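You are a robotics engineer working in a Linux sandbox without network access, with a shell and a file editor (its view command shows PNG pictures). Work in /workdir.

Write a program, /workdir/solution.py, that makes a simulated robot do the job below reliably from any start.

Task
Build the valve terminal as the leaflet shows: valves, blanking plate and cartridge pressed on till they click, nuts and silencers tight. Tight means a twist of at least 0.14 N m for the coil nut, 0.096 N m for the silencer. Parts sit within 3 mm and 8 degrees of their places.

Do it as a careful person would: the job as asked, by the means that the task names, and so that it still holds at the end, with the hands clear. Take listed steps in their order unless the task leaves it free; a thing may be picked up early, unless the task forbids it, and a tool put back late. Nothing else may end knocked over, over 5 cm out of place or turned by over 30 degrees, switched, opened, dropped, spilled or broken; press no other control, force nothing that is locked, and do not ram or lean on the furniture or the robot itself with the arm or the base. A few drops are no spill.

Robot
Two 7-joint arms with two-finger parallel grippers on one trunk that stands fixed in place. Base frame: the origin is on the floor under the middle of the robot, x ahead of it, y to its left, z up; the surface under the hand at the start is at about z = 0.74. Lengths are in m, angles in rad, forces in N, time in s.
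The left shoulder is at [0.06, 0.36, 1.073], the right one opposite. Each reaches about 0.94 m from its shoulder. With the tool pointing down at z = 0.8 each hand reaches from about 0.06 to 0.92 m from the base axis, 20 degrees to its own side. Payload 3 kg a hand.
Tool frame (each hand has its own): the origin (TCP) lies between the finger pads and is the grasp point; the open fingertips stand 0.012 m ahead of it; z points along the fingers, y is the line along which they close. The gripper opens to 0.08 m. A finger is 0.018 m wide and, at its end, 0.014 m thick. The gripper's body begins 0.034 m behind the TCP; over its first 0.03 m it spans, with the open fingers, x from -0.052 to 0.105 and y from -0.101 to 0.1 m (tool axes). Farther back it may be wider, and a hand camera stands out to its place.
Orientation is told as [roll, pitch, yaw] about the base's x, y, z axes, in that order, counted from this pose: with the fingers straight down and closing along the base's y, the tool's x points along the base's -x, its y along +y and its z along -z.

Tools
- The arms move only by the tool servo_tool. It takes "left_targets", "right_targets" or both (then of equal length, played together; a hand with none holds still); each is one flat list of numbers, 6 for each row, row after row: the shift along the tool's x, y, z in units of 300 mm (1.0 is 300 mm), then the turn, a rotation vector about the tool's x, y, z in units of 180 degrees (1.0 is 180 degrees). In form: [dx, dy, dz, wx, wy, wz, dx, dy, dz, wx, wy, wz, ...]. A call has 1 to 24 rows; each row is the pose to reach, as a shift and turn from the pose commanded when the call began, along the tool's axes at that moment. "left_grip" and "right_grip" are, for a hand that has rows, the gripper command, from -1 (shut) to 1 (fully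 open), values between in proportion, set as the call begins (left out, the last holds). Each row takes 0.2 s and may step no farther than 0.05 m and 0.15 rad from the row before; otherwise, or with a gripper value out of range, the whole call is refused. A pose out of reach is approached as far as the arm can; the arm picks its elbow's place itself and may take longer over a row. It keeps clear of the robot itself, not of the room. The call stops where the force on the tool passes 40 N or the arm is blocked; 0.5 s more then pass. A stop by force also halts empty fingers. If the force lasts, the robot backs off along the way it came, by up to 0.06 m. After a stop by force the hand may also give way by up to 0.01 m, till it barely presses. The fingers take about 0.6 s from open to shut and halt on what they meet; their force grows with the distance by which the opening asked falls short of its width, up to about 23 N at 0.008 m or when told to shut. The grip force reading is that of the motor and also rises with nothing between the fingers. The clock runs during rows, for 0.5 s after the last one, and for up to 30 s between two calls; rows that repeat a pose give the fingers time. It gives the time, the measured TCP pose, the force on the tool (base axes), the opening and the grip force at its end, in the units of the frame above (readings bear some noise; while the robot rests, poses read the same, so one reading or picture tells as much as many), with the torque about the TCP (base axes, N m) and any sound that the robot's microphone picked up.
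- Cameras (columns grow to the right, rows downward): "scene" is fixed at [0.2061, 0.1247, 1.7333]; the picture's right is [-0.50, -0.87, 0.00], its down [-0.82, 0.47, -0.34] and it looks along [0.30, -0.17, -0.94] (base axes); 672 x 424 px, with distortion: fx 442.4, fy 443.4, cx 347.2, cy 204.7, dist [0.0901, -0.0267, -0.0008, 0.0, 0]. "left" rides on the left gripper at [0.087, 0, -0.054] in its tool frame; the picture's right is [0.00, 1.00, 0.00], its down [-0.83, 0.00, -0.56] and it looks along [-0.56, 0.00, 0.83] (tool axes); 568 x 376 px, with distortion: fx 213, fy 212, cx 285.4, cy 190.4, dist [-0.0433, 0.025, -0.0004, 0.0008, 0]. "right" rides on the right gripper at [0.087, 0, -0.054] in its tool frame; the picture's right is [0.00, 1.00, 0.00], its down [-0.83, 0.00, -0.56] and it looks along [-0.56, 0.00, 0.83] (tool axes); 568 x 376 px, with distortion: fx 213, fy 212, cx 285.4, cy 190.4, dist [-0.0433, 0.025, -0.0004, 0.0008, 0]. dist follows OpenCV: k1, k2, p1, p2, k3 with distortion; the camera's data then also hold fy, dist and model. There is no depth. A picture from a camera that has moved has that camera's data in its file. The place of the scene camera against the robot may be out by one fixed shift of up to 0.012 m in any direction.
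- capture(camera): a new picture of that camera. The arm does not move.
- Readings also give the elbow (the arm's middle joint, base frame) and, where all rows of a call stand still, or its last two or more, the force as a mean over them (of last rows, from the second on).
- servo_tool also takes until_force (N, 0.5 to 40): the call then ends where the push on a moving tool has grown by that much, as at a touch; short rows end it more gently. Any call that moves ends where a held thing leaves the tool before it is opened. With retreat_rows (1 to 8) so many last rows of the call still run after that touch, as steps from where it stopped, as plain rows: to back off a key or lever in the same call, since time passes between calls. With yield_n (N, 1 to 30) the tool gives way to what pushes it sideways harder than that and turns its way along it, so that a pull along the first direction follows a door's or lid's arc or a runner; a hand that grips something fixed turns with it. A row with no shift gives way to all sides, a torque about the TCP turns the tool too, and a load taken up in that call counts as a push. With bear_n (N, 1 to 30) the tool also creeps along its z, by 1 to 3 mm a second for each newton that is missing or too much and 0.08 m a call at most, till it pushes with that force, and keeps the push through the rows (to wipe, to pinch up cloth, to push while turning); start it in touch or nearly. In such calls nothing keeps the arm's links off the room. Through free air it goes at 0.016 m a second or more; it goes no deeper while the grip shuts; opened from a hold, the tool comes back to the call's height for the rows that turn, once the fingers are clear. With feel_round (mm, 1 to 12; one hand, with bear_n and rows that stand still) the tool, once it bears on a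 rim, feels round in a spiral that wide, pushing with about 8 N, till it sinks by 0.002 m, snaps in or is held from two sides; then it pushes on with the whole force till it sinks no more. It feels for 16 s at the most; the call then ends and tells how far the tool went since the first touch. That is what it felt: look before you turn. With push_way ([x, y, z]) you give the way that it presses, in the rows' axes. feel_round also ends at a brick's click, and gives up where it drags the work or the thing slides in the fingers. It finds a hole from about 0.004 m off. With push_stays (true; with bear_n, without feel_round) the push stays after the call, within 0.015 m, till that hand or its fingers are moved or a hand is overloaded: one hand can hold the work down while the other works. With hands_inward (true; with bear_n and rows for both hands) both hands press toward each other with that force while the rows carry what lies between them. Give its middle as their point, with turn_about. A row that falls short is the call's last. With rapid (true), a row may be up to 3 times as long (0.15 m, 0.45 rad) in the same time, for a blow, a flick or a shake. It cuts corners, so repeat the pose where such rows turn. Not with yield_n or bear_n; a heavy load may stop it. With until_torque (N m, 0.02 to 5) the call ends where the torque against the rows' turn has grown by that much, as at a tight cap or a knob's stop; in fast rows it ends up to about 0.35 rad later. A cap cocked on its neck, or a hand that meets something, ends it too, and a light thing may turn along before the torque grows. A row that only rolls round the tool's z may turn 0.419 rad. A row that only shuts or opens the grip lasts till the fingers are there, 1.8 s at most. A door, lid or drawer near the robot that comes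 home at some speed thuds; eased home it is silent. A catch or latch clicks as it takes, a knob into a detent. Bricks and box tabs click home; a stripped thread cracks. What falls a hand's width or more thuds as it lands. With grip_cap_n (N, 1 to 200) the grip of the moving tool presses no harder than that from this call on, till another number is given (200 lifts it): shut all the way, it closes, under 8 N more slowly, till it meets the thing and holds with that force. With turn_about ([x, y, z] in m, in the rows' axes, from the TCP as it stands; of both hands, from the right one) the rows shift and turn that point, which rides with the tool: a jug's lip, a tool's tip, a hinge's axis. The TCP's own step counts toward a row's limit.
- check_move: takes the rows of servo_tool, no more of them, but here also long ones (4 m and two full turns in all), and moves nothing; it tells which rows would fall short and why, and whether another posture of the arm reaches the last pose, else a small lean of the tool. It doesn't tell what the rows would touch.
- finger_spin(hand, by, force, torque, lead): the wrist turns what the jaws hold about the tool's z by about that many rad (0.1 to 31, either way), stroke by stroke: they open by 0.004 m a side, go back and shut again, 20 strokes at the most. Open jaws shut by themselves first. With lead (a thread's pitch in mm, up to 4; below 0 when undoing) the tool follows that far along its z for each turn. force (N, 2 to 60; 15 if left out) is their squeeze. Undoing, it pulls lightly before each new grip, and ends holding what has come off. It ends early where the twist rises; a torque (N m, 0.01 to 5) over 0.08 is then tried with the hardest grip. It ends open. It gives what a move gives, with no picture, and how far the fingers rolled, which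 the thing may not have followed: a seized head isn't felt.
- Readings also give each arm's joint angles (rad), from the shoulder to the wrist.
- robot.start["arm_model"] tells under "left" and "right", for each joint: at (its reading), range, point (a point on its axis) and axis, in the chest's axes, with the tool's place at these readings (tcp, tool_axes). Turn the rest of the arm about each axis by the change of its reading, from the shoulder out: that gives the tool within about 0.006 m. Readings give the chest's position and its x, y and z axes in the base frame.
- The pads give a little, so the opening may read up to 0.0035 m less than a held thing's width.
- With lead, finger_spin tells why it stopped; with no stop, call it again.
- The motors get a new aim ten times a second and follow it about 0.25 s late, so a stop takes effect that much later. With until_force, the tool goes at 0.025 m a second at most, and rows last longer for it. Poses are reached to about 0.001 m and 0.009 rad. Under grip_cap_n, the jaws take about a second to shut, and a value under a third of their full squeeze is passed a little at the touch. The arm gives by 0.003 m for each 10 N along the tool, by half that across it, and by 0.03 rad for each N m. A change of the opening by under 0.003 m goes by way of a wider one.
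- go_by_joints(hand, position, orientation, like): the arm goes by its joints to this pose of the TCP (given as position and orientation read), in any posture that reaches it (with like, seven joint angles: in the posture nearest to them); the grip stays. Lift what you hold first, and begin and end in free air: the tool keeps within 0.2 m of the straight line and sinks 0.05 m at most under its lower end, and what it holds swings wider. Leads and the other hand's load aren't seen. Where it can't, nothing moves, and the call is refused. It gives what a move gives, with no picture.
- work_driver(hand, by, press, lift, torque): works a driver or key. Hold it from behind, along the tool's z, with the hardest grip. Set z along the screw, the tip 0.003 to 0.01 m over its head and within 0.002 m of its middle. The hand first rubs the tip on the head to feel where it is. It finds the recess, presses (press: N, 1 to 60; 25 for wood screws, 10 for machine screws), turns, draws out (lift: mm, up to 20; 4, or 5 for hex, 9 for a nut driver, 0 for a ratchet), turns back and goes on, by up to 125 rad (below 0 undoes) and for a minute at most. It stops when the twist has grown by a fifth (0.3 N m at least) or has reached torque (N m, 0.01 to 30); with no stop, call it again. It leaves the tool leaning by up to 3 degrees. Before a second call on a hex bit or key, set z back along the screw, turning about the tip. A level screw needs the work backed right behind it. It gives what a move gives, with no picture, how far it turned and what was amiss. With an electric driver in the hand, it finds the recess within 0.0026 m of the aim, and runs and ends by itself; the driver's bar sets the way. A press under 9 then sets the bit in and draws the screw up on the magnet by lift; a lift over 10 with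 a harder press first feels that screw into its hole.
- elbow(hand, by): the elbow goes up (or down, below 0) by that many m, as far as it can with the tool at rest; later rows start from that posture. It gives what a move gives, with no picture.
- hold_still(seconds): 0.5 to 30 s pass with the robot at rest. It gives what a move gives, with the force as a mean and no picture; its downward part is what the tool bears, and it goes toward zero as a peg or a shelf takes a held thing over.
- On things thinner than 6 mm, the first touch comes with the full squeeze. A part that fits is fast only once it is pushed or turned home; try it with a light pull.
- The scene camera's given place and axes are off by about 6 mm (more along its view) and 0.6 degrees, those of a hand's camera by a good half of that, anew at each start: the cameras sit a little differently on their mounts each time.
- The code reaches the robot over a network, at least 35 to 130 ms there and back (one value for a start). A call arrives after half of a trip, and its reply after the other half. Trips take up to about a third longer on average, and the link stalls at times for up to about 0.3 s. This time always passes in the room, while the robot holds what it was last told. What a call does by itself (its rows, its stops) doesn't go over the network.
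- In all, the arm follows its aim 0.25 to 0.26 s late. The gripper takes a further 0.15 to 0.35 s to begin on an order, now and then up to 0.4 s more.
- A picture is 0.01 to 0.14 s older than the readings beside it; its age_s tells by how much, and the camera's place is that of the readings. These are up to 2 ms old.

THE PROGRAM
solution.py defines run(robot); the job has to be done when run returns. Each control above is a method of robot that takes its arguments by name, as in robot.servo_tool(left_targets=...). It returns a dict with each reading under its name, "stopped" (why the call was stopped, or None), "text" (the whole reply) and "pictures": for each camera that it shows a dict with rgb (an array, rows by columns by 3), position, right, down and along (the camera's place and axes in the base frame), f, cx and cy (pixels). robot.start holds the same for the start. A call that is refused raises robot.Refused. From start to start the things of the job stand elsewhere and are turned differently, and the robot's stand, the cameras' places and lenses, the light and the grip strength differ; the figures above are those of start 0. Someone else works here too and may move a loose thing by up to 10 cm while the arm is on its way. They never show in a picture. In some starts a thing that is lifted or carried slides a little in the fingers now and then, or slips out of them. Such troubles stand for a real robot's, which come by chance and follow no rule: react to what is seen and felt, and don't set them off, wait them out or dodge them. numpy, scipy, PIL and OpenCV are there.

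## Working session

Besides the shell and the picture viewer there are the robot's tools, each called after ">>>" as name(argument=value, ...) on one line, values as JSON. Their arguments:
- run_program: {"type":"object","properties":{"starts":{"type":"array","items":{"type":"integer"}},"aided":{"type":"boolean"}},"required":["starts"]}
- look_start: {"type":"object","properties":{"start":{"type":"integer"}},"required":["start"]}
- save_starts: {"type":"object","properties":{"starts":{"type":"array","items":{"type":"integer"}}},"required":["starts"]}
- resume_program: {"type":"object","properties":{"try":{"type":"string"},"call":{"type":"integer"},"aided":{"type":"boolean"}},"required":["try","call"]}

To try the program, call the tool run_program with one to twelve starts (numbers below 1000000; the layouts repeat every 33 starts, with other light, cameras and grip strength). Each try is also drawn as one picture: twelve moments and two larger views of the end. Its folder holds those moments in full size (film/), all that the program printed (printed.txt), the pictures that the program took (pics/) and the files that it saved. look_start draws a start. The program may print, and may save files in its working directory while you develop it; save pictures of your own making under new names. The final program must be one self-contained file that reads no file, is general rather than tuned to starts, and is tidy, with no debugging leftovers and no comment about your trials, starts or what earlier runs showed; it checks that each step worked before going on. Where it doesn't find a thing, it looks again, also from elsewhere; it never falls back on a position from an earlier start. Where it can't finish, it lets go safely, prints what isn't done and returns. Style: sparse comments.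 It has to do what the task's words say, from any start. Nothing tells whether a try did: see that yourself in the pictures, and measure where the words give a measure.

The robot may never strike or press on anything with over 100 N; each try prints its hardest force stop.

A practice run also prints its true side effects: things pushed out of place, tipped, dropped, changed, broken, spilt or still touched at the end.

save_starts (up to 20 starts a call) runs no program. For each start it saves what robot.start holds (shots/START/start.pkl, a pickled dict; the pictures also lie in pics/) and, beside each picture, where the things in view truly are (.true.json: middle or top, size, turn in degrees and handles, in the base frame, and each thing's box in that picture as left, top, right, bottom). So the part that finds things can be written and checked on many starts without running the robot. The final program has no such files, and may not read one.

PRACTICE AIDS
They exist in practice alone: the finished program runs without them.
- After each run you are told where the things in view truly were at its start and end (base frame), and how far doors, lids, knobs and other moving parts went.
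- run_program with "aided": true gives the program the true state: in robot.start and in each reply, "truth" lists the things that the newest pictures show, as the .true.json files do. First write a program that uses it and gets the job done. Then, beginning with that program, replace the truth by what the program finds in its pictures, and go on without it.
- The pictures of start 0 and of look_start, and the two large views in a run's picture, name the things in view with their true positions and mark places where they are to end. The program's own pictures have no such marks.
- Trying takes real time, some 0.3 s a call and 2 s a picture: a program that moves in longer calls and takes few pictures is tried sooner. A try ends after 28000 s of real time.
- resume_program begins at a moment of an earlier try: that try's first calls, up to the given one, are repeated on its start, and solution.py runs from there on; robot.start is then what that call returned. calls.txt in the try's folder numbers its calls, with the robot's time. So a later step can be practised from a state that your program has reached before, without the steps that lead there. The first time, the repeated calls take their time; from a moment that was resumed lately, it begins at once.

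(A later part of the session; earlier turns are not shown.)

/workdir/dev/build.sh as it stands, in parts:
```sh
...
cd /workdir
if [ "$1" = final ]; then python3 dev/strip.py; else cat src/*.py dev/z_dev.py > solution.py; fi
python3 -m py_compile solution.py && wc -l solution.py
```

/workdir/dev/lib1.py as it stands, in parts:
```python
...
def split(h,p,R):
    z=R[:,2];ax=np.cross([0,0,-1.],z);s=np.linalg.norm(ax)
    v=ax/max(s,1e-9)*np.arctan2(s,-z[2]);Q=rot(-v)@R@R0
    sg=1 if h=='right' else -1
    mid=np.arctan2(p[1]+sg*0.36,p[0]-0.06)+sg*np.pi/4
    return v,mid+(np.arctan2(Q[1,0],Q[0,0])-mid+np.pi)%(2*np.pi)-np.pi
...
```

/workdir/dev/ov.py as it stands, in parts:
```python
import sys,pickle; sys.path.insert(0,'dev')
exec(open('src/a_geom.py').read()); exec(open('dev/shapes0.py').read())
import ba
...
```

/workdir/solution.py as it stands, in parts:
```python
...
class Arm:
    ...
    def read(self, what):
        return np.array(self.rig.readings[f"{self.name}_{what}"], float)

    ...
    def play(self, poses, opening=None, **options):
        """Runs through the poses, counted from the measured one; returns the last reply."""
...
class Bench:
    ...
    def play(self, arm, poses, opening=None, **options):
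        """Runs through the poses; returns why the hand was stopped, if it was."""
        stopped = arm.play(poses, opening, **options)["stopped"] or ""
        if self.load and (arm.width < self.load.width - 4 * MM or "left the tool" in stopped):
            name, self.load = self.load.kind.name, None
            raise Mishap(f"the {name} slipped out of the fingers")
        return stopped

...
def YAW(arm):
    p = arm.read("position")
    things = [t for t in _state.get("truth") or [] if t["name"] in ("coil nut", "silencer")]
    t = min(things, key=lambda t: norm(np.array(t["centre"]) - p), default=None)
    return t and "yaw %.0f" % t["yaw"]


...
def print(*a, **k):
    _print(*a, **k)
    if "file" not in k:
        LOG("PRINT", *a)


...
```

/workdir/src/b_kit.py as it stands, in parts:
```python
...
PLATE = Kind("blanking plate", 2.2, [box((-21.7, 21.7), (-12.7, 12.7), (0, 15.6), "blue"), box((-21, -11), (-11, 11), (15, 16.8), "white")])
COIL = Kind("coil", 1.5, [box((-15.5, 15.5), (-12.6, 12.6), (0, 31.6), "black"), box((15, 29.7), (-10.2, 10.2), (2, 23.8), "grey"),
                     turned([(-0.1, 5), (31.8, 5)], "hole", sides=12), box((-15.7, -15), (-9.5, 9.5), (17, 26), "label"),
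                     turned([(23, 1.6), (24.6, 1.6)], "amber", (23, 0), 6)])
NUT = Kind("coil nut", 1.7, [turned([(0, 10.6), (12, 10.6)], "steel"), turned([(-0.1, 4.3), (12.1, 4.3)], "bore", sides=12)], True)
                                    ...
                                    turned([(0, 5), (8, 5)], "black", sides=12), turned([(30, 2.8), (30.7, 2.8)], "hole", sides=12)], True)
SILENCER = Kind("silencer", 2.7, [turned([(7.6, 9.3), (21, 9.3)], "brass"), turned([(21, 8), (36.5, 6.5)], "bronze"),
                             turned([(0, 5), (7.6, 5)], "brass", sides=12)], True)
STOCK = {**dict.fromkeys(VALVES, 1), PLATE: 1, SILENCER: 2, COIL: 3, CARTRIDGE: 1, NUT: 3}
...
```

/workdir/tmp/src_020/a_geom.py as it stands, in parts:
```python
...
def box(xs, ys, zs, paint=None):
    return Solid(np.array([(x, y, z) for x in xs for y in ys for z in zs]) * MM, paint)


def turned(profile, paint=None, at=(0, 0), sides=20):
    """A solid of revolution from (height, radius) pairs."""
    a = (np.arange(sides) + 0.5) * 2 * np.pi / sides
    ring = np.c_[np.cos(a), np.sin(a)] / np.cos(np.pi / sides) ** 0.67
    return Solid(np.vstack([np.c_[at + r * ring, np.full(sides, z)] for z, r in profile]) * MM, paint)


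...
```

```bash
cd /workdir; cat src/g_plan.py src/h_bench.py
```

```text
# ---------------------------------------------------------------- planning

SPARE = 9 * MM
TALLEST = 66 * MM


def cloud(solids, step):
    shape = Shape(solids, 0.7 * step)
    return np.float32(np.vstack([shape.corners, shape.edge[:, 0], shape.skin(step)[0]]))


PALM = np.vstack([cloud(HOUSING, 11 * MM), cloud([WRIST], 35 * MM)])
FINGER = cloud(JAW, 7 * MM)
KNUCKLES = np.vstack([solid.corners for solid in HOUSING + [WRIST]])


def fingers(*openings):
    return np.float32(np.vstack(jaws(FINGER, *openings)))


def lean_of(tools):
    return np.pi - tilt_of(tools)


def upward(tools):
    """The steepest way up along which the fingers leave a part without touching it."""
    closing = tools[..., :3, 1]
    return unit(Z - closing * closing[..., 2:])


# The point between the pads, how far it lies ahead of the TCP, the width there, the yaws of the hand, and a cost.
# Holds that cost 2 or more only serve to move a part.
ANYHOW, ACROSS, LENGTHWISE, ASKEW, ENDWISE = range(0, 360, 15), (0, 180), (90, 270), (-18, 18, 162, 198), None
HOLDS = {
    **dict.fromkeys(VALVES, [((6, 0, 46), 0, 9, ANYHOW, 0), ((6, 0, 51), 4, 9, ANYHOW, 0.4)]),
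    PLATE: [((0, 0, 11), 7, 43.4, LENGTHWISE, 0), ((0, 0, 10), 6, 25.4, ACROSS, 0.2), ((0, 0, 10), 6, 32.5, ASKEW, 3),
            ((0, 0, 7.8), 4, 15.6, ENDWISE, 2)],
    COIL: [((0, 0, 22), 6, 25.2, ACROSS, 0), ((0, 0, 26), 8, 25.2, ACROSS, 0.4), ((0, 0, 15), 3, 25.2, ACROSS, 0.5),
           ((7, 0, 18), 7, 45.2, LENGTHWISE, 1), ((0, 0, 25), 7, 32.3, ASKEW, 3), ((0, 0, 15.8), 3, 31.6, ENDWISE, 2)],
    NUT: [((0, 0, 6.5), 8, 21.2, ANYHOW, 0), ((0, 0, 8.5), 8, 21.2, ANYHOW, 0.5), ((0, 0, 6), 6, 12, ENDWISE, 2)],
    CARTRIDGE: [((0, 0, 25), 8, 15.6, ANYHOW, 0), ((0, 0, 18), 6, 15.6, ANYHOW, 0.3), ((0, 0, 15.3), 7, 30.6, ENDWISE, 2)],
    SILENCER: [((0, 0, 29), 7, 14.6, ANYHOW, 0), ((0, 0, 16), 7, 18.6, ANYHOW, 0.3), ((0, 0, 18.2), 6, 36.5, ENDWISE, 2)],
}
TEETER = {**dict.fromkeys(VALVES, 16), PLATE: 28, COIL: 20, NUT: 28, CARTRIDGE: 8, SILENCER: 8}


@functools.cache
def grips(kind):
    """Tool poses in the part's frame that touch it with the pads alone: poses, widths, costs, which are makeshift."""
    if kind in VALVES[1:]:
        return grips(VALVES[0])
    rows, palm = [], PALM[norm(PALM, axis=1) < 65 * MM]
    for point, depth, width, yaws, cost in HOLDS[kind]:
        yaw, pitch = (a.ravel() * DEG for a in np.meshgrid(yaws or ACROSS, np.arange(-24, 24) * 7.5))
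        axes = attitude(yaw, pitch) if yaws else rot(90 * DEG * X) @ attitude(yaw, pitch)
        for seat, extra in (((0, 0, depth), 0), ((0, 0, 9), 0.6), ((4.5, 0, 8), 1), ((-4.5, 0, 8), 1)):
            tools = frame(np.array(point) * MM, axes) @ frame(-np.array(seat) * MM)
            hand = np.vstack([palm, fingers((width + 5) * MM)])[::2]
            gaps = np.array([kind.shape.gap(apply(tool, hand)).min() for tool in tools])
            rows += [(tool, width * MM, cost + extra, extra > 0 or cost >= 2) for tool in tools[gaps > MM]]
    return [np.array(column) for column in zip(*rows)]


class Room:
    """The heights that the hand has to clear: the kit, and a funnel for what stands round the board, wider with daring."""

    def __init__(self, parts, daring=0):
        self.relief = Relief(parts)
        x, y = (corner + np.arange(n) * MM for corner, n in zip(Relief.CORNER, self.relief.map.shape[::-1]))
        back, side = x - 0.155 - 0.015 * daring, abs(y)[:, None] - 0.323
        behind = np.where(back > 0, np.minimum(1.9 * back, 0.27), -1)
        beside = np.where((side > 0) & (x > -0.205), 0.053 + (2 * (side - 0.02 * daring)).clip(0, 0.1), -1)
        self.maps = [np.maximum(self.relief.map, np.float32(np.maximum(behind, beside)))]
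        for size in (5, 7, 11):
            self.maps.append(cv2.dilate(self.maps[-1], cv2.getStructuringElement(cv2.MORPH_ELLIPSE, (size, size))))

    def crowding(self, tools, width):
        """A cost for how near things come to the hand, open or shut on that width; inf where they touch it."""
        points = np.vstack([fingers(width, width + SPARE), PALM])
        palm = points[:, 2] < -33 * MM
        costs = np.zeros(len(tools))
        for i in range(0, len(tools), 200):
            P = apply(np.float32(tools[i:i + 200]), points)
            cells = self.relief.cell(P)
            for heights, extra, cost in zip(self.maps[1:], (1, 2.5, 5), (np.inf, 1.2, 0.4)):
                costs[i:i + 200][(P[..., 2] - lookup(heights, cells) < (1.4 + extra * palm) * MM).any(-1)] += cost
        return costs

    def ceilings(self, tools, points, unseen=TALLEST):
        """The heights of the TCP at which these points of the hand pass well over everything, and over unseen things that high."""
        P = apply(np.float32(tools), np.float32(points))
        ground = np.maximum(lookup(self.maps[-1], self.relief.cell(P)), unseen)
        return tools[:, 2, 3] + (ground + 10 * MM - P[..., 2]).max(-1)


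def strain(arm, tools):
    """A cost for holding the tool at these poses and rising from them; inf where the arm can't."""
    if not len(tools):
        return np.zeros(0)
    fine = arm.solve(np.concatenate([tools, shifted(tools, 0.06 * Z)]))[1].reshape(2, -1).all(0)
    P = apply(tools, KNUCKLES)
    for other in arm.rig.arms.values():
        fine &= norm((P - apply(inv(arm.rig.board), other.shoulder))[..., :2], axis=-1).min(-1) > 0.13
        if other is not arm:
            fine &= norm((P - other.berth[:3, 3])[..., :2], axis=-1).min(-1) > 0.17
    radius = arm.polar(arm.rig.board @ tools)[:, 0]
    return np.where(fine, (radius / 0.85) ** 4 + (lean_of(tools) / (50 * DEG)) ** 2, np.inf)


class Plan:
    """A part, how an arm takes it and where it puts it; then is the cost of fitting it from there, if it is only put down."""

    def __init__(self, cost, arm, part, grip, width, goal):
        self.cost, self.arm, self.part, self.grip, self.width, self.goal = cost, arm, part, grip, width, goal
        self.then = None


def crowding(room, tools, widths):
    costs = np.zeros(len(tools))
    for width in np.unique(widths):
        costs[widths == width] = room.crowding(tools[widths == width], width)
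    return costs


def takings(part, room, arms, pitch=np.pi):
    """For each arm, the grips by which it can take the part: their poses, widths and costs, cheapest first."""
    poses, widths, costs, makeshift = grips(part.kind)
    tools = part.pose @ poses
    tips = apply(tools, np.array([(x, y, 12) for x in (-9, 9) for y in (-1, 1)]) * MM)
    keep = (lean_of(poses) <= pitch) & (lean_of(tools) < 66 * DEG) & (abs(tools[:, 2, 1]) < 0.7)
    keep &= (tips[..., 2] > room.relief.height(tips)).all(-1) & (~makeshift | (pitch > 30 * DEG))
    poses, widths, tools = poses[keep], widths[keep], tools[keep]
    costs = costs[keep] + 3 * tools[:, 2, 1] ** 2 + crowding(room, tools, widths)
    for failure in part.failures:
        costs += 4 * np.exp(-norm(difference(tools, failure)[:, 3:], axis=1) ** 2 / 0.3)
    slanted = np.isfinite(costs) & (abs(tools[:, 2, 1]) > 0.05)
    costs[slanted] += np.where(np.isinf(crowding(room, shifted(tools[slanted], 0.02 * upward(tools[slanted])), widths[slanted])), np.inf, 0)
    keep = np.isfinite(costs)
    for arm in arms:
        total = costs[keep] + strain(arm, tools[keep])
        order = np.argsort(total)[:np.isfinite(total).sum()]
        if len(order):
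            yield arm, poses[keep][order], widths[keep][order], total[order]


def plan_fit(part, goal, room, arms):
    """The best way to take an upright part straight to its place, or None."""
    if tilt_of(part.pose) > 3 * DEG:
        return None
    plans = []
    for arm, poses, widths, costs in takings(part, room, arms, 23 * DEG):
        goals = np.tile(goal, (len(poses), 1, 1))
        if part.kind.round:
            yaws = np.arctan2(-poses[:, 0, 1], poses[:, 1, 1])
            alike = np.unique(np.round(np.c_[poses[:, 2], widths], 4) + 0.0, axis=0, return_index=True)[1]
            i, spin = (a.ravel() for a in np.meshgrid(alike, np.array(ANYHOW) * DEG))
            poses, widths, costs, goals = poses[i], widths[i], costs[i], goal @ frame(R=rot((spin - yaws[i])[:, None] * Z))
        tools = goals @ poses
        costs = costs + crowding(room, tools, widths) + 4 * lean_of(poses)
        keep = np.isfinite(costs)
        costs[keep] += strain(arm, tools[keep])
        rolls = [arm.polar(arm.rig.board @ T)[:, 5] for T in (part.pose @ poses, tools)]
        costs += 0.04 * abs(rolls[1] - rolls[0]) + 0.3 * rolls[1] * (part.kind is NUT) + 0.3 * (arm is not arms[0])
        k = costs.argmin()
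        plans.append(Plan(costs[k], arm, part, poses[k], widths[k], goals[k]))
    return min((plan for plan in plans if np.isfinite(plan.cost)), key=lambda plan: plan.cost, default=None)


def clearings(room, near, shun=(), count=10):
    """Free places on the board, spread out, and their costs: they lie near some points and away from others."""
    bare = np.uint8(abs(room.relief.map) < MM / 2)
    xs, ys = np.arange(BOARD_X[0] + 35, -75, 10) * MM, np.arange(BOARD_Y[0] + 40, BOARD_Y[1] - 39, 10) * MM
    spots = np.stack(np.broadcast_arrays(xs[:, None], ys, 0), -1).reshape(-1, 3)
    free = lookup(cv2.distanceTransform(bare, cv2.DIST_L2, 3), room.relief.cell(spots)) * MM
    costs = 40 * (0.06 - free).clip(0) + 300 * (0.03 - free).clip(0) + sum(2 * norm(spots - p, axis=1) for p in near)
    costs += sum(60 * (0.16 - norm(spots - p, axis=1)).clip(0) for p in shun)
    chosen = []
    for k in np.argsort(costs):
        if len(chosen) < count and free[k] > 0.022 and (norm(spots[chosen] - spots[k], axis=1) > 0.05).all():
            chosen.append(k)
    return spots[chosen], costs[chosen]


def plan_rests(part, places, room, arms):
    """Ways to take a part and stand it on one of the places (or at least lay it there), best first."""
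    kind, (spots, spot_costs), plans = part.kind, places, []
    leans = np.r_[np.array([0, 0.5, -0.5, 1, -1]) * TEETER[kind], 90, -90, 0] * DEG
    lying = abs(tilt_of(part.pose) - 90 * DEG) < 25 * DEG
    for arm, poses, widths, costs in takings(part, room, arms):
        alike = np.unique(np.round(np.c_[poses[:, 2], widths, poses[:, 0, 1] * (not kind.round)], 4) + 0.0, axis=0, return_index=True)[1]
        i, k = (a.ravel() for a in np.meshgrid(alike, range(len(leans))))
        rests = frame(R=rot(poses[i, :3, 1] * leans[k, None]))
        rests[k == 7, :3, :3] = part.pose[:3, :3]
        rests[:, 2, 3] = -apply(rests, kind.shape.corners)[..., 2].min(-1)
        tools = rests @ poses[i]
        total = costs[i] + np.array([0, 0.7, 0.7, 1.8, 1.8, 8, 8, 7.5 if lying else np.inf])[k] + (lean_of(tools) / (50 * DEG)) ** 2
        total[(abs(poses[i, 2, 1]) > 0.5) & (k != 7)] = np.inf
        total[apply(tools, np.vstack([KNUCKLES, FINGER]))[..., 2].min(-1) < 2.6 * MM] = np.inf
        best = np.argsort(total)[:min(8, np.isfinite(total).sum())]
        n, s, yaw = (a.ravel() for a in np.meshgrid(best, range(len(spots)), np.arange(0, 360, 30) * DEG))
        goals = frame(spots[s], rot(yaw[:, None] * Z)) @ frame(-apply(rests[n], kind.core[None])[:, 0] * [1, 1, 0]) @ rests[n]
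        tools = goals @ poses[i[n]]
        total = total[n] + spot_costs[s] + crowding(room, tools, widths[i[n]]) + 0.3 * (arm is not arms[0])
        keep = np.isfinite(total)
        total[keep] += strain(arm, tools[keep]) + 0.1 * norm(rotvec(goals[keep, :3, :3]), axis=1) * (not kind.round)
        plans += [Plan(total[m], arm, part, poses[i[n[m]]], widths[i[n[m]]], goals[m]) for m in np.flatnonzero(np.isfinite(total))]
    return sorted(plans, key=lambda plan: plan.cost)


def at_rest(kind, pose):
    """Where a part that is let go at this pose comes to rest."""
    if tilt_of(pose) > 45 * DEG:
        return pose
    corners = apply(pose, kind.shape.corners)
    pivot = kind.shape.corners[corners[:, 2] < corners[:, 2].min() + 0.3 * MM].mean(0)
    return nudge(pose, np.r_[0, 0, 0, swing(pose[:3, 2], Z)], pivot)


def twirl(tool, axis, angles):
    """The tool turned clockwise round the upright line through axis."""
    return frame(axis, rot(-np.asarray(angles)[..., None] * Z)) @ frame(-axis) @ tool


def plan_stroke(axis, width, room, arms):
    """The arm, first tool pose and angle of the best stroke for turning a part that is held at the point axis."""
    step, best = 0.1, (0.0, None, None, 0.0)
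    angles = np.arange(-25, 26) * step
    for pitch in (0, 8, -8, 14, -14, 21, -21):
        for arm in arms:
            tool = frame(axis, attitude(0, pitch * DEG)) @ frame(-8 * MM * Z) @ frame(-abs(pitch) * 0.1 * MM * Z)
            roll = arm.polar(arm.rig.board @ frame(axis, attitude(0)))[5]
            tools = twirl(tool, axis, arm.sense * arm.range[6].mean() - roll + angles)
            fine = (room.crowding(tools, width) < 1) & np.isfinite(strain(arm, tools))
            ends = np.flatnonzero(np.diff(np.r_[0, fine, 0])).reshape(-1, 2)
            for first, last in ends:
                angle = (last - 1 - first) * step
                pace = angle / (3.5 + angle * (3 if pitch else 1) + 0.05 * abs(pitch)) * (1 if arm is arms[0] else 0.8)
                if pace > best[0]:
                    best = pace, arm, tools[first], angle
        if best[3] > 2.5:
            break
    return best[1:]


# ---------------------------------------------------------------- looking and moving

class Bench:
    """Knows where the parts are, and moves the hands among them."""

    # Targets on a hand's own half of the board, and the yaws to see them from.
    TOUR = ((-170, 170, 180), (-40, 230, 90), (40, 150, 0), (-130, 150, 0), (-40, 80, -90))

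    def __init__(self, robot):
        self.rig, self.rng = Rig(robot), np.random.default_rng(0)
        self.arms = list(self.rig.arms.values())
        self.loose, self.gone, self.fitted, self.load, self.daring = [], [], [], None, 0
        views = [self.unpack(picture, name) for name, picture in robot.start["pictures"].items()]
        self.calibration = Calibration(find_board(views))
        for view in views:
            if view.name in SIDE:
                self.calibration.add(view)
        self.rig.board = self.calibration.board()

    def room(self, *absent):
        return Room([part for part in self.loose + self.fitted if part not in absent], self.daring)

    def carried(self, arm):
        """The part in the hand, where it now is."""
        return [Part(self.load.kind, arm.pose @ self.load.pose)] if self.load else []

    def jaws(self, name, tool):
        return [apply(tool, P) for solid in JAW for P in jaws(solid.corners, self.rig.arms[name].width)]

    def unpack(self, picture, name):
        view = View(picture, name)
        return view.without(self.jaws(name, view.pose @ inv(CAMERA)), 6 * MM) if name in SIDE else view

    def look(self, arm):
        """A picture of the hand camera, placed by the board's lines; it also corrects the hand's own pose."""
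        picture = self.rig.call("capture", camera=arm.name)["pictures"][arm.name]
        things = self.loose + self.fitted + self.carried(arm)
        lines = self.unpack(picture, arm.name).without([body for part in things for body in part.bodies])
        self.calibration.add(lines)
        self.calibration.place(lines)
        self.rig.board = self.calibration.board()
        arm.bias = lines.pose @ inv(self.calibration.expected(arm.name, lines.given, self.calibration.state))
        view = View(picture, arm.name)
        view.pose, view.measured, view.information = lines.pose, lines.measured, lines.information
        return view.without(self.jaws(arm.name, arm.pose), 2.5 * MM)

    def play(self, arm, poses, opening=None, **options):
        """Runs through the poses; returns why the hand was stopped, if it was."""
        stopped = arm.play(poses, opening, **options)["stopped"] or ""
        if self.load and (arm.width < self.load.width - 4 * MM or "left the tool" in stopped):
            name, self.load = self.load.kind.name, None
            raise Mishap(f"the {name} slipped out of the fingers")
        return stopped

    def use(self, arm):
        """Makes this the working arm; the other one gets out of the way."""
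        for other in self.arms:
            if other.swivel > 1.5 if other is arm else other.miss(other.berth) > 0.05:
                self.travel(other, other.berth)
                LOG("berth", other.name, other.read("joint angles"))
                if other.swivel > 0.3:
                    other.unwind()
                    LOG("unwound", other.read("joint angles"), other.miss(other.berth) * 1000)
        self.arms.sort(key=lambda other: other is not arm)

    def follow(self, arm, poses, opening=None, **options):
        """Runs through the poses, and sees that the hand gets to the last."""
        goal = poses[-1]
        stopped = self.play(arm, poses + [goal], opening, **options)
        if not stopped and arm.miss(goal) > 6 * MM:
            stopped = self.play(arm, list(arm.path(arm.pose, goal)) + [goal], **options)
        if stopped or arm.miss(goal) > 10 * MM:
            raise Mishap(f"the {arm.name} hand did not get through")

    def travel(self, arm, goal, opening=None):
        """Takes the empty hand over everything to the goal, or to the lowest safe pose above it."""
        room, start = self.room(), arm.pose
        points = np.vstack([PALM, fingers(arm.width, opening or arm.width)])
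        goal = shifted(goal, max(0, room.ceilings(goal[None], points)[0] - goal[2, 3]) * Z)
        way = np.concatenate([[start], arm.path(start, goal, 0.045, 0.28)])
        way[:, 2, 3] = way[:, 2, 3].clip(room.ceilings(np.concatenate([[start], arm.path(start, goal, 0.01, 0.06)]), points).max())
        rise = straight(start, way[0], 0.04)
        if rise and opening is not None:
            self.play(arm, rise + rise[-1:], rapid=True)
            rise = straight(arm.pose, way[0], 0.04)
        self.follow(arm, rise + rise[-1:] + list(way[1:]) + [way[-1]] + straight(way[-1], goal, 0.04), opening, rapid=True)

    def carry(self, arm, goal):
        """Takes the load to above the goal: slowly, and low, most of all near the table's edge, so that it would not fall far."""
        points = np.vstack([PALM, fingers(arm.width), apply(self.load.pose, self.load.kind.marks)])
        way = np.concatenate([[arm.pose], arm.path(arm.pose, goal @ inv(self.load.pose), 0.01, 0.06)])
        tallest = max(kind.size for kind, n in STOCK.items() if sum(part.kind is kind for part in self.fitted) < n)
        heights = self.room().ceilings(way, points, np.minimum(tallest, way[:, :1, 3] + 0.17))
        heights[0] = max(heights[0], way[0, 2, 3])
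        k = np.arange(len(way))
        way[:, 2, 3] = (heights - 0.01 * (abs(k - k[:, None]) - 2).clip(0)).max(1)
        rise, sink = straight(arm.pose, way[0], 0.02), straight(way[-1], shifted(way[-1], (heights[-1] - way[-1, 2, 3]) * Z), 0.02)
        self.follow(arm, rise + [way[0]] + list(way[1:-1][1::2]) + [way[-1]] + sink)

    def feel(self, arm, goal, force=5):
        """Moves straight toward the goal; True if the hand touched something on the way."""
        return bool(self.play(arm, straight(arm.pose, goal, 4.5 * MM) or [goal], until_force=force))

    def trim(self, arm, goal, point, slack=0.3 * MM):
        """Corrects the hand till this point of it is upright over where it belongs."""
        for _ in range(4):
            miss = difference(goal, arm.pose, point)
            if norm(miss[:2]) < slack and abs(miss[2]) < MM and norm(miss[3:]) < 0.012:
                break
            if self.play(arm, [goal] * 2, until_force=6):
                break

    def snapshot(self, arm, target, yaw, distance):
        """A view of the target from the nearest stance that the arm can take, or None."""
        turns, slants = (a.ravel() for a in np.meshgrid([0, 25, -25, 50, -50, 90, -90], [10, 22, 35, 48]))
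        tools = np.array([arm.gaze(target, distance, yaw + turn * DEG, slant * DEG) for turn, slant in zip(turns, slants)])
        costs = abs(turns) / 60 + slants / 25 + 0.1 * strain(arm, tools)
        if np.isfinite(costs.min()):
            self.use(arm)
            self.travel(arm, tools[costs.argmin()], 0.08)
            return self.look(arm)

    def tour(self, jitter):
        views = []
        for arm in list(self.arms):
            stops = [(np.array([x, arm.side * y, 0]) * MM, -arm.side * yaw * DEG) for x, y, yaw in self.TOUR]
            stops = [(p + self.rng.normal(0, 0.03, 3) * [1, 1, 0] * jitter, yaw + self.rng.normal(0, 0.6) * jitter) for p, yaw in stops]
            rolls = [arm.polar(self.rig.board @ T)[5] for T in [arm.pose] + [frame(p, attitude(yaw)) for p, yaw in stops]]
            order = np.argsort(rolls[1:])[::1 if rolls[0] < np.mean(rolls[1:]) else -1]
            views += [self.snapshot(arm, *stops[k], 0.23) for k in order]
        return views

    def close_ups(self, spot, count, distance):
        views, yaw = [], self.rng.uniform(-0.5, 0.5)
        arms = sorted(self.arms, key=lambda arm: -arm.side * spot[1] - 0.1 * (arm is self.arms[0]))
        for turn in (0, 1.8, -1.8)[:count]:
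            views.append(self.snapshot(arms[0], spot, yaw + turn, distance) or self.snapshot(arms[1], spot, yaw + turn, distance))
        return views

    def missing(self):
        counts = {kind: n - sum(part.kind is kind for part in self.loose + self.fitted) for kind, n in STOCK.items()}
        return {kind: n for kind, n in counts.items() if n > 0}

    def take_stock(self, views):
        """Forgets the parts that the views show to be gone, and looks in them for the missing ones."""
        views = [view for view in views if view]
        for view in views:
            self.calibration.place(view)
        for part in list(self.loose):
            sights = [self.sight_of(part, view) for view in sorted(views, key=lambda view: norm(view.eye - part.centre))[:2]]
            if shows(sights, part) and quality(sights, part.kind, part.pose) < 0.2:
                self.forget(part)
        known = self.loose + self.fitted
        for part in find_parts([Sight(view, known) for view in views], self.missing(), known, self.rng):
            self.loose.append(part)
            for old in self.gone:
                if old.kind is part.kind and part.kind.apart(old.pose, part.pose) < 4 * MM:
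                    part.doubts, part.failures = old.doubts, old.failures

    def forget(self, part):
        self.loose.remove(part)
        self.gone.append(part)

    def search(self, kind, spot=None):
        """Looks till no part is missing; if need be, till none of this kind is."""
        if spot is not None:
            self.take_stock(self.close_ups(spot, 2, 0.25))
        for jitter in range(4):
            if self.missing() and (jitter < 2 or kind in self.missing()):
                self.take_stock(self.tour(min(jitter, 1)))

    def sight_of(self, part, view):
        """The view without the parts that may hide this one."""
        nearer = [other for other in self.loose + self.fitted if norm(other.centre - view.eye) < norm(part.centre - view.eye)]
        return Sight(view.without([body for other in nearer for body in other.bodies]))


def straight(start, goal, step):
    d = difference(goal, start)
    n = int(np.ceil(max(norm(d[:3]) - MM, 0) / step))
    return [nudge(start, d * (i + 1) / n) for i in range(n)]


def shows(sights, part):
    """Whether a good share of the part would be seen."""
    return likeness(sights, part.kind, part.pose[None], True)[1, 0] > 0.1 * part.kind.fine[2].sum()
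```

```bash
cd /workdir; cat src/i_skills.py src/j_job.py
```

```text
# ---------------------------------------------------------------- handling

class Load:
    """A part in the fingers, with its pose in the tool frame."""

    def __init__(self, kind, pose, width):
        self.kind, self.pose, self.width = kind, pose, width


class Thread:
    """Turns to the seat and the twist asked for; the pitch, then heights over the foot and widths to spin and to tighten at."""

    def __init__(self, turns, torque, *sizes):
        self.turns, self.torque = turns, torque
        self.pitch, self.level, self.width, self.knurl, self.knurl_width = np.array(sizes) * MM


THREADS = {NUT: Thread(6, 0.14, 1.25, 9.5, 21.2, 8.5, 21.2), SILENCER: Thread(3, 0.096, 1, 28, 15, 18.5, 18.6)}


def rings(*radii):
    return [np.zeros(3)] + [rot(2 * np.pi * k / n * Z) @ -X * radius for radius, n in radii for k in range(n)]


class Hands(Bench):
    """Takes parts, puts them down, and fits them."""

    SEARCH = rings((1.0 * MM, 5), (2.0 * MM, 7))
    turns = 0.0

    def confirm(self, arm, part, room):
        """Checks on the part from above it; False if it turned out to lie otherwise than was thought."""
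        sight = self.sight_of(part, self.look(arm))
        if part.doubts > 1 or not shows([sight], part):
            return True
        pose = settle([sight.view], part.kind, part.pose, room.relief) if tilt_of(part.pose) < DEG else part.pose
        if quality([sight], part.kind, pose) > 0.45 and part.kind.apart(pose, part.pose) < 2.5 * MM:
            turn = difference(pose, part.pose)[3:] * (not part.kind.round)
            part.pose = nudge(part.pose, np.r_[difference(pose, part.pose, part.kind.core)[:3], turn], part.kind.core)
            return True
        LOG("doubt", part.kind.name, quality([sight], part.kind, pose), part.kind.apart(pose, part.pose) * 1000)
        part.doubts += 1
        self.forget(part)
        self.search(part.kind, part.centre)
        return False

    def take(self, plan):
        """Picks the part up; False if the plan has to be made anew."""
        arm, part = plan.arm, plan.part
        pick = part.pose @ plan.grip
        slant = 0.03 * upward(pick) * (abs(pick[2, 1]) > 0.05)
        part.failures.append(pick)
        self.use(arm)
        self.travel(arm, shifted(pick, slant), plan.width + SPARE)
        if not self.confirm(arm, part, self.room(part)):
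            return False
        pick = part.pose @ plan.grip
        self.forget(part)
        for goal in (shifted(pick, slant if slant.any() else 0.025 * Z), pick):
            if self.feel(arm, goal) and norm(arm.pose[:3, 3] - pick[:3, 3]) > 3 * MM:
                raise Mishap(f"something is in the way to the {part.kind.name}")
        if arm.miss(pick) > 2 * MM:
            self.feel(arm, pick)
        arm.grip(0)
        LOG("grip", plan.width * 1000, arm.width * 1000, float(arm.read("finger_force")), arm.force)
        if not 0.7 * plan.width < arm.width < plan.width + 4.5 * MM:
            arm.grip(plan.width + SPARE)
            raise Mishap(f"the fingers missed the {part.kind.name}")
        self.gone.remove(part)
        nominal = inv(plan.grip)
        off = difference(inv(arm.pose) @ part.pose, nominal, plan.grip[:3, 3])
        self.load = Load(part.kind, nudge(nominal, off * [1, 0, 1, 0, 1, 0], plan.grip[:3, 3]), arm.width)
        if slant.any():
            self.play(arm, straight(arm.pose, shifted(arm.pose, slant), 0.01))
        return True

    def inspect_load(self, arm):
        """Measures how the part sits in the fingers; it may have slid up or down."""
        view, kind = self.look(arm), self.load.kind
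        start, pivot = arm.pose @ self.load.pose, inv(self.load.pose)[:3, 3]
        prior = spread([0.3 * MM, 0.3 * MM, 1.5 * MM], [0.004, 0.004, 0.1 if kind in VALVES else 0.005])
        slides = np.arange(-4, 9) * 1.5 * MM
        poses, _, found = map(np.array, zip(*(align([view], kind.outline, shifted(start, -slide * Z), prior, (3, 2, 1.5), pivot)
                                              for slide in slides)))
        total, area = Sight(view).likeness(kind, poses, True)
        moved = abs(difference(poses, start, pivot)[:, 2])
        k = np.argmax(found + 0.3 * total / (area + 1e-6) / kind.clarity - 6 * moved - 0.04 * (moved > 2 * MM))
        LOG("load", kind.name, found[k], total[k] / (area[k] + 1e-6) / kind.clarity, difference(poses[k], start, pivot) * 1000,
            TRUTH(self.rig.board @ poses[k], kind))
        if found[k] > 0.25:
            self.load.pose = inv(arm.pose) @ poses[k]

    def let_go(self, arm):
        width, self.load = self.load.width, None
        arm.grip(width + SPARE)

    def put_down(self, plan):
        arm, kind = plan.arm, plan.part.kind
        self.carry(arm, plan.goal)
        self.inspect_load(arm)
        goal = plan.goal @ inv(self.load.pose)
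        self.feel(arm, shifted(goal, -4 * MM * Z), 3)
        pose = arm.pose @ self.load.pose
        height = apply(pose, kind.shape.corners)[:, 2].min()
        LOG("down", height * 1000)
        self.let_go(arm)
        if height > 8 * MM:
            raise Mishap(f"the {kind.name} came down on something")
        self.loose.append(Part(kind, at_rest(kind, shifted(pose, -height * Z))))

    def height(self, arm, goal):
        """How far the load is above the goal."""
        return (arm.pose @ self.load.pose)[2, 3] - goal[2, 3]

    def touches(self, arm, goal, lead):
        """Sets the load down on the goal, then on spots round it, and yields its height; astray, that is lead."""
        self.carry(arm, goal)
        self.inspect_load(arm)
        for offset in self.SEARCH:
            hover = shifted(goal, offset + (lead + 3.5 * MM) * Z) @ inv(self.load.pose)
            if hover[2, 3] < arm.pose[2, 3]:
                self.feel(arm, hover)
            else:
                above = shifted(arm.pose, (hover[2, 3] - arm.pose[2, 3]) * Z)
                self.play(arm, [above, *arm.path(above, hover), hover])
            self.trim(arm, hover, self.load.pose[:3, 3])
            LOG("hover", offset * 1000, ((arm.pose @ self.load.pose)[:3, 3] - goal[:3, 3]) * 1000)
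            self.feel(arm, shifted(arm.pose, -(lead + 7.5 * MM) * Z), 4)
            LOG("touch", ((arm.pose @ self.load.pose)[:3, 3] - goal[:3, 3]) * 1000, arm.force)
            if self.height(arm, goal) > 3 * MM:
                self.inspect_load(arm)
            yield self.height(arm, goal)
        raise Mishap(f"the {self.load.kind.name} did not go on")

    def sink(self, arm, goal):
        """Feels round with the load till it slides down to the goal; True if it got there."""
        for _ in range(3):
            if self.height(arm, goal) > 3 * MM:
                stopped = self.play(arm, [arm.pose] * 2, bear_n=5, feel_round=2, push_way=(-arm.pose[2, :3]).tolist())
                LOG("sink", ((arm.pose @ self.load.pose)[:3, 3] - goal[:3, 3]) * 1000, arm.force, stopped)
        return self.height(arm, goal) <= 3 * MM

    def press(self, arm, force):
        """Pushes down till a catch takes or the force is reached, and steers against any sideways load."""
        start, catches, pushed = arm.pose, self.rig.catches, np.zeros(3)
        inward = unit((apply(inv(self.rig.board), arm.shoulder) - start[:3, 3]) * [1, 1, 0])
        sideways = np.zeros(3)
        for _ in range(12):
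            step = (0.25 * inward - Z) * 2 * MM + 0.1 * MM * sideways
            stopped = self.play(arm, [shifted(arm.pose, step)] * 3)
            pushed, sideways = (pushed + step) * (not stopped), arm.force * [1, 1, 0]
            LOG("press", arm.force, (arm.pose[:3, 3] - start[:3, 3]) * 1000, self.rig.catches)
            if stopped or self.rig.catches > catches or arm.force[2] > force - 3 or start[2, 3] - arm.pose[2, 3] > 8 * MM:
                break
        if pushed.any():
            self.play(arm, [shifted(arm.pose, arm.pose[:3, 3] - start[:3, 3] - pushed)] * 2)

    def holds_fast(self, arm):
        """Pulls lightly at the load."""
        start = arm.pose
        for _ in range(7):
            self.play(arm, [shifted(arm.pose, MM * Z)] * 4)
            LOG("pull", arm.force, (arm.pose[:3, 3] - start[:3, 3]) * 1000)
            if arm.force[2] < -1.2 or arm.pose[2, 3] - start[2, 3] > 3 * MM:
                break
        return arm.force[2] < -1.2

    def prod(self, part, force):
        """Presses on the top of a fitted part with the shut fingertips; returns how much too high they met it."""
        top = apply(part.pose, np.r_[HOLDS[part.kind][0][0][0] * MM, 0, part.kind.shape.corners[:, 2].max()])
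        yaws, pitches = (a.ravel() * DEG for a in np.meshgrid(ANYHOW, (0, 8, -8, 15, -15, 22)))
        tools = frame(top + 9 * MM * abs(np.sin(pitches))[:, None] * Z, attitude(yaws, pitches)) @ frame(-12 * MM * Z)
        costs = self.room().crowding(shifted(tools, 2 * MM * Z), 0) + 5 * abs(pitches)
        for arm in self.arms:
            rolls = arm.polar(self.rig.board @ np.concatenate([[arm.pose], tools]))[:, 5]
            total = costs + strain(arm, tools) + 0.1 * abs(rolls[1:] - rolls[0])
            if np.isfinite(total.min()):
                break
        else:
            raise Mishap(f"no room to press on the {part.kind.name}")
        tool = tools[total.argmin()]
        self.use(arm)
        self.travel(arm, tool, 0.0)
        self.feel(arm, shifted(tool, -3 * MM * Z), 4)
        height = arm.pose[2, 3] - tool[2, 3]
        if force:
            self.press(arm, force)
        LOG("prod", part.kind.name, height * 1000, (arm.pose[2, 3] - tool[2, 3]) * 1000, lean_of(tool) / DEG, self.rig.catches)
        return min(height, arm.pose[2, 3] - tool[2, 3])

    def roll(self, arm, axis, angle, sink=0.0, **options):
        """Grips and turns clockwise round the upright axis; returns whether a torque stopped it, and how far it got."""
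        start, upright = arm.pose, lean_of(arm.pose) < 3 * DEG
        n = int(np.ceil(angle / (0.4 if upright else 0.14)))
        shares = np.arange(n + 1) / n
        if upright:
            rows = start @ frame(sink * shares[:, None] * Z, rot(angle * shares[:, None] * Z))
        else:
            rows = shifted(twirl(start, axis, angle * shares), -sink * shares[:, None] * Z)
        stopped = self.play(arm, rows, 0.0, **options, **({"yield_n": 2} if upright and sink else {}))
        before, after = arm.polar(self.rig.board @ np.array([start, arm.pose]))[:, 5]
        LOG("roll", after - before, stopped[-60:-50], arm.pose[:3, 3] * 1000, arm.width * 1000, arm.force, arm.read("ft_torque")[2], self.rig.catches, YAW(arm))
        return "torque" in stopped, after - before

    def stroke(self, arm, axis, angle):
        return self.roll(arm, axis, angle, (0.3 + 0.17 * angle) * MM, until_torque=0.1)

    def regrip(self, arm, tool, width, room):
        """Opens and goes to the start of a stroke."""
        start, axis = arm.pose, tool[:3, 3] + 8 * MM * tool[:3, 2]
        beside = norm(start[:3, 3] - tool[:3, 3]) < 0.015 and abs(tool[2, 0] - start[2, 0]) < 3 * DEG and arm.swivel < 1.5
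        if beside:
            before, after = arm.polar(self.rig.board @ np.array([start, tool]))[:, 5]
            n = int(np.ceil(abs(after - before) / (0.4 if lean_of(tool) < 3 * DEG else 0.14) + 0.01))
            way = twirl(tool, axis, (before - after) * np.linspace(1, 0, n + 1))
            beside = np.isfinite(room.crowding(way, width)).all()
        if beside:
            arm.grip(width + SPARE)
            self.play(arm, list(way) + [tool], rapid=True)
        else:
            arm.grip(max(arm.width, width + SPARE))
            self.use(arm)
            self.travel(arm, tool, width + SPARE)
            if self.feel(arm, tool) and arm.miss(tool) > 3 * MM:
                raise Mishap("something is in the way of the fingers")

    def start_thread(self, arm, goal):
        """Turns the load onto its thread."""
        thread, room = THREADS[self.load.kind], self.room()
        axis = goal[:3, 3] + thread.level * Z
        for height in self.touches(arm, shifted(goal, thread.turns * thread.pitch * Z), 4 * MM):
            if height < 3.5 * MM:
                way = twirl(arm.pose, axis, np.arange(1, 50) * 0.1)
                rolls = arm.polar(self.rig.board @ way)[:, 5] - arm.sense * arm.range[6].mean()
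                free = (room.crowding(way, self.load.width) < 1) & np.isfinite(strain(arm, way)) & (rolls < 2.5)
                self.turns = self.stroke(arm, axis, 0.1 * max(1, np.argmin(np.r_[free, False])))[1] / (2 * np.pi)
                if self.holds_fast(arm):
                    return self.let_go(arm)

    def strokes(self, part, level, width):
        """Brings the open fingers to the part again and again; yields the arm, the axis and the angle it can turn by."""
        axis, room = part.pose[:3, 3] + level * Z, self.room(part)
        arm, tool, angle = plan_stroke(axis, width, room, self.arms)
        if angle < 0.3:
            raise Mishap(f"no room to turn the {part.kind.name}")
        while True:
            self.regrip(arm, tool, width, room)
            self.trim(arm, tool, 8 * MM * Z, (0.3 if part.kind is NUT else 0.6) * MM)
            yield arm, axis, angle

    def tighten(self, part, thread):
        """Turns on in small steps; True once the part has withstood more than the twist asked for."""
        twists = []
        for arm, axis, angle in self.strokes(part, thread.knurl, thread.knurl_width):
            for _ in range(int(min(angle, 1.3) / 0.09)):
                # Plain rows, because the hand's recoil from a torque stop would loosen the thread again.
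                self.roll(arm, axis, 0.09)
                twists = sorted(twists + [arm.read("ft_torque")[2]])
                tight = len(twists) > 6 and twists[-3] > thread.torque + np.interp(len(twists), (12, 40), (0.06, 0.005))
                if tight or len(twists) > 55:
                    LOG("tight", tight, len(twists), np.array(twists[-5:]))
                    arm.grip(thread.knurl_width + SPARE)
                    return tight

    def screw(self, part):
        """Runs a part that is on its thread down to the seat, and tightens it."""
        thread = THREADS[part.kind]
        self.turns = min(self.turns, thread.turns - 1)
        for arm, axis, angle in self.strokes(part, thread.level, thread.width):
            resisted, gained = self.stroke(arm, axis, angle)
            if arm.width < 0.7 * thread.width:
                self.fitted.remove(part)
                raise Mishap(f"the {part.kind.name} came off")
            self.turns += max(gained, 0.5) / (2 * np.pi)
            if self.turns > thread.turns + (-0.3 if resisted else 0.7):
                break
        LOG("screwed", self.turns)
        arm.grip(thread.width + SPARE)
        if not self.tighten(part, thread):
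            raise Mishap(f"the {part.kind.name} is not tight yet")


# ---------------------------------------------------------------- the job

def steps(kinds, x, ys, z):
    return [Part(kind, frame(np.array([x, y, z]) * MM)) for kind, y in zip(kinds, ys)]


LEAFLET = (steps(VALVES + [PLATE], 22, STATIONS, TOP) + steps([COIL] * 3, 28, STATIONS, 62) + steps([NUT] * 3, 28, STATIONS, 94)
           + steps([CARTRIDGE], -33, [0], 31) + steps([SILENCER] * 2, -33, [62, -62], 31))
AWKWARD = 4.0
DARING = range(4)
PROUD = 2.7 * MM


class Job(Hands):
    def reach(self, part, room):
        """The cost of the easiest way to take the part."""
        return min((costs[0] for *_, costs in takings(part, room, self.arms)), default=np.inf)

    def rest_plan(self, part, step, shun=()):
        """A way to stand the part on a free place, if possible one from which it can be fitted."""
        room = self.room(part)
        plans, tried = plan_rests(part, clearings(room, (part.centre, step.centre), shun), room, self.arms), []
        for plan in plans:
            if len(tried) < 10 and all(part.kind.apart(plan.goal, other.goal) > 0.015 for other in tried):
                tried.append(plan)
                fit = plan_fit(Part(part.kind, at_rest(part.kind, plan.goal)), step.pose, room, self.arms)
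                plan.then = fit.cost if fit else 20
                if plan.then < AWKWARD:
                    break
        return min(tried, key=lambda plan: plan.cost + 2 * plan.then, default=None)

    def rescue_plan(self):
        """A way to move a part that the coming steps would put out of the fingers' reach."""
        todo = [step for step in LEAFLET if step not in self.fitted]
        for part in [part for part in self.loose if not part.vetted]:
            part.vetted = True
            last = max(k for k, step in enumerate(todo) if step.kind is part.kind)
            later = [other for other in self.loose if other is not part and any(step.kind is other.kind for step in todo[last:])]
            for self.daring in DARING:
                then = self.reach(part, Room(self.fitted + todo[:last] + later, self.daring))
                now = self.reach(part, self.room(part)) if then > 3 else then
                plan = now < then - 1 and self.rest_plan(part, todo[last]) if np.isfinite(now) else self.clearing_plan(part)
                if plan:
                    part.vetted = False
                    return plan
                if np.isfinite(now):
                    break

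    def clearing_plan(self, part):
        """A way to move a neighbour that keeps the fingers from the part."""
        near = sorted((other for other in self.loose if other is not part and norm(other.centre - part.centre) < 0.14),
                      key=lambda other: norm(other.centre - part.centre))
        for count, other in enumerate(near, 1):
            if np.isfinite(self.reach(part, self.room(part, *near[:count]))):
                return self.rest_plan(other, next(step for step in LEAFLET[::-1] if step.kind is other.kind), [part.centre])

    def next_plan(self, step):
        def best(plans):
            return min(filter(None, plans), key=lambda plan: plan.cost + 2 * (plan.then or 0), default=None)

        rescue, parts = self.rescue_plan(), [part for part in self.loose if part.kind is step.kind]
        if rescue:
            return rescue
        for self.daring in DARING:
            fit = best(plan_fit(part, step.pose, self.room(part), self.arms) for part in parts)
            if fit and fit.cost < AWKWARD:
                return fit
            rest = best(self.rest_plan(part, step) for part in parts)
            plan = fit if fit and not (rest and rest.then < fit.cost - 1) else rest or best(map(self.clearing_plan, parts))
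            if plan:
                return plan
        for part in parts:
            self.forget(part)
        raise Mishap(f"found no {step.kind.name} that the fingers can get at", 2 if parts else 5)

    def snap_on(self, arm, goal):
        """Presses the load home, or leaves it on its seat for the fingertips to press."""
        catches = self.rig.catches
        for height in self.touches(arm, goal, 7 * MM):
            if self.rig.catches == catches and 3 * MM < height < 6.8 * MM:
                self.press(arm, 12)
                if self.rig.catches == catches:
                    self.inspect_load(arm)
            if self.rig.catches > catches or self.height(arm, goal) < 3 * MM:
                break
        if self.rig.catches == catches:
            self.press(arm, 20)
        self.let_go(arm)

    def mount(self, step, plan):
        if step.kind in THREADS:
            self.start_thread(plan.arm, plan.goal)
        elif step.kind is COIL:
            for _ in self.touches(plan.arm, plan.goal, 41 * MM):
                if self.sink(plan.arm, plan.goal):
                    break
            self.let_go(plan.arm)
        else:
            self.snap_on(plan.arm, plan.goal)
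        self.fitted.append(step)

    def place(self, step):
        """Takes one part in hand; True if that brought the step's part to its place."""
        if not any(part.kind is step.kind for part in self.loose):
            self.search(step.kind)
        plan = self.next_plan(step)
        LOG("plan", plan.part.kind.name, plan.then, self.daring, plan.arm.name, plan.cost, plan.part.centre * 1000, tilt_of(plan.part.pose) / DEG,
            lean_of(plan.grip) / DEG, plan.goal[:3, 3] * 1000)
        if self.take(plan):
            if plan.then is None:
                self.mount(step, plan)
            else:
                self.put_down(plan)
        return step in self.fitted

    def fasten(self, step):
        """Screws a threaded part tight, and sees that it is down and that all catches hold."""
        if step.kind in THREADS:
            self.screw(step)
            if self.prod(step, 18 if step.kind is NUT else 0) > PROUD:
                raise Mishap(f"the {step.kind.name} is not down yet")
        self.secure(step)
        return True

    def secure(self, step):
        """Presses on the snapped parts, from the step's place outward, till the missing clicks are heard or all are home."""
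        snapped = [part for part in self.fitted if part.kind not in (COIL, NUT, SILENCER)]
        nuts = [part for part in self.fitted if part.kind is NUT]
        for part in sorted(snapped, key=lambda part: norm(part.centre - step.centre)):
            top = next((nut for nut in nuts if part.kind in VALVES and abs(nut.centre[1] - part.centre[1]) < MM), part)
            if self.rig.catches < len(snapped) and self.prod(top, 30) > PROUD:
                if part is step:
                    self.fitted.remove(step)
                raise Mishap(f"the {part.kind.name} is not home")
        self.rig.catches = len(snapped)

    def recover(self, kind):
        """Frees the hand after a mishap and finds out where things now are."""
        arm = self.arms[0]
        if self.load:
            self.shed(arm)
        spot = arm.pose[:3, 3] * [1, 1, 0]
        arm.grip(min(arm.width + SPARE, 0.08))
        if self.missing():
            self.search(kind, spot)

    def shed(self, arm):
        """Stands what the hand holds on a free place; what is stuck stays where it is."""
        load, room = self.load, self.room()
        if self.feel(arm, shifted(arm.pose, 0.045 * Z), 8):
            return self.let_go(arm)
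        now = arm.pose @ load.pose
        spots = clearings(room, [now[:3, 3]])[0]
        s, yaw = (a.ravel() for a in np.meshgrid(range(len(spots)), np.array(ANYHOW) * DEG))
        goals = frame(spots[s], rot(yaw[:, None] * Z) @ now[:3, :3])
        goals = room.relief.drop(load.kind, goals)
        tools = goals @ inv(load.pose)
        costs = room.crowding(tools, load.width) + strain(arm, tools) + 0.1 * s + 0.1 * abs(wrap(yaw))
        self.put_down(Plan(0, arm, Part(load.kind, now), inv(load.pose), load.width, goals[costs.argmin()]))

    def persist(self, step):
        """Works on the step till it is done, or till there have been too many mishaps."""
        upset, patience = False, 14
        for _ in range(40):
            try:
                if upset:
                    self.recover(step.kind)
                upset = False
                if (step in self.fitted or self.place(step)) and self.fasten(step):
                    return True
            except Mishap as mishap:
                print(f"Mishap: {mishap}.")
                upset, patience = True, patience - mishap.weight
                if patience <= 0:
                    break
        return False

    def build(self):
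        """Works through the leaflet; returns the steps that were not done."""
        return list(itertools.dropwhile(self.persist, LEAFLET))

    def withdraw(self):
        if self.load:
            self.shed(self.arms[0])
        for arm in self.arms:
            arm.grip(min(arm.width + SPARE, 0.08))
            self.travel(arm, arm.berth)


def run(robot):
    job = Job(robot)
    left = job.build()
    for _ in range(3):
        try:
            job.withdraw()
            break
        except Mishap as mishap:
            print(f"Mishap: {mishap}.")
    print("Not done: " + ", ".join(step.kind.name for step in left) + "." if left else "The valve terminal is built.")
```

```bash
cd /workdir; cat > dev/strip.py <<'EOF'
import ast, glob
text = "".join(open(f).read() for f in sorted(glob.glob("src/*.py")))
lines = text.split("\n")
drop = set()
for node in ast.walk(ast.parse(text)):
    if isinstance(node, ast.Expr) and isinstance(node.value, ast.Call) and getattr(node.value.func, "id", "") == "LOG":
        drop |= set(range(node.lineno - 1, node.end_lineno))
text = "\n".join(l for i, l in enumerate(lines) if i not in drop)
text = text.replace("stopped = self.play(arm, [arm.pose] * 2, bear_n", "self.play(arm, [arm.pose] * 2, bear_n")
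ast.parse(text)
for word in ("LOG", "TRUTH", "YAW(", "truth", "open("):
    assert word not in text, word
open("solution.py", "w").write(text)
EOF
cp -r src tmp/src_021
python3 - <<'EOF'
exec(open('/workdir/dev/ed.py').read())
import os
os.chdir('/workdir')
s=open('src/a_geom.py').read()
if not s.startswith('"""'):
    s='''"""Builds the valve terminal: finds the kit with the cameras, fits the parts in the leaflet's order and checks each one."""

'''+s
    open('src/a_geom.py','w').write(s)
s=open('src/b_kit.py').read()
s=s.replace('''"bronze"),
                             turned([(0, 5), (7.6, 5)]''','''"bronze"),
                                  turned([(0, 5), (7.6, 5)]''')
s=s.replace('''"grey"),
                     turned([(-0.1, 5), (31.8, 5)], "hole", sides=12), box((-15.7, -15), (-9.5, 9.5), (17, 26), "label"),
                     turned([(23, 1.6)''','''"grey"),
                          turned([(-0.1, 5), (31.8, 5)], "hole", sides=12), box((-15.7, -15), (-9.5, 9.5), (17, 26), "label"),
                          turned([(23, 1.6)''')
open('src/b_kit.py','w').write(s)
EOF
dev/build.sh final; python3 -m pyflakes solution.py 2>&1 | head; python3 - <<'EOF'
import ast, collections
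t=open('/workdir/solution.py').read()
tree=ast.parse(t)
loads=collections.Counter()
for n in ast.walk(tree):
    if isinstance(n,ast.Name) and isinstance(n.ctx,ast.Load): loads[n.id]+=1
    if isinstance(n,ast.Attribute) and isinstance(n.ctx,ast.Load): loads[n.attr]+=1
for n in ast.walk(tree):
    if isinstance(n,(ast.FunctionDef,ast.ClassDef)) and not loads[n.name] and not n.name.startswith('__'): print('unused def',n.name)
    if isinstance(n,ast.Attribute) and isinstance(n.ctx,ast.Store) and not loads[n.attr]: print('unused attr',n.attr,n.lineno)
    if isinstance(n,ast.alias) and not loads[n.asname or n.name]: print('unused import',n.name)
for n in tree.body:
    if isinstance(n,ast.Assign):
        for m in ast.walk(n):
            if isinstance(m,ast.Name) and isinstance(m.ctx,ast.Store) and not loads[m.id]: print('unused global',m.id)
for f in ast.walk(tree):
    if isinstance(f,ast.FunctionDef):
        l={m.id for m in ast.walk(f) if isinstance(m,ast.Name) and isinstance(m.ctx,ast.Load)}
        for m in ast.walk(f):
            if isinstance(m,ast.Name) and isinstance(m.ctx,ast.Store) and m.id not in l and m.id!='_': print('unused local',f.name,m.id,m.lineno)
        for a in f.args.args:
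            if a.arg not in l and a.arg!='self': print('unused arg',f.name,a.arg)
print(max(len(l) for l in t.split('\n')), sum(len(l)>140 for l in t.split('\n')))
EOF
grep -n "#" solution.py
```

```text
1800 solution.py
python3.13: No module named pyflakes
unused def run
140 0
22:# ---------------------------------------------------------------- geometry
171:# ---------------------------------------------------------------- the kit, in mm from the manifold's middle
220:# Colours against the board's: log brightness facing up and facing sideways, red-green, green-blue; then their spreads.
344:# ---------------------------------------------------------------- arms
521:# ---------------------------------------------------------------- pictures
635:# ---------------------------------------------------------------- finding the board
719:# ---------------------------------------------------------------- finding the parts
906:# ---------------------------------------------------------------- planning
936:# The point between the pads, how far it lies ahead of the TCP, the width there, the yaws of the hand, and a cost.
937:# Holds that cost 2 or more only serve to move a part.
1150:# ---------------------------------------------------------------- looking and moving
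1155:    # Targets on a hand's own half of the board, and the yaws to see them from.
1336:# ---------------------------------------------------------------- handling
1579:                # Plain rows, because the hand's recoil from a torque stop would loosen the thread again.
1604:# ---------------------------------------------------------------- the job
```

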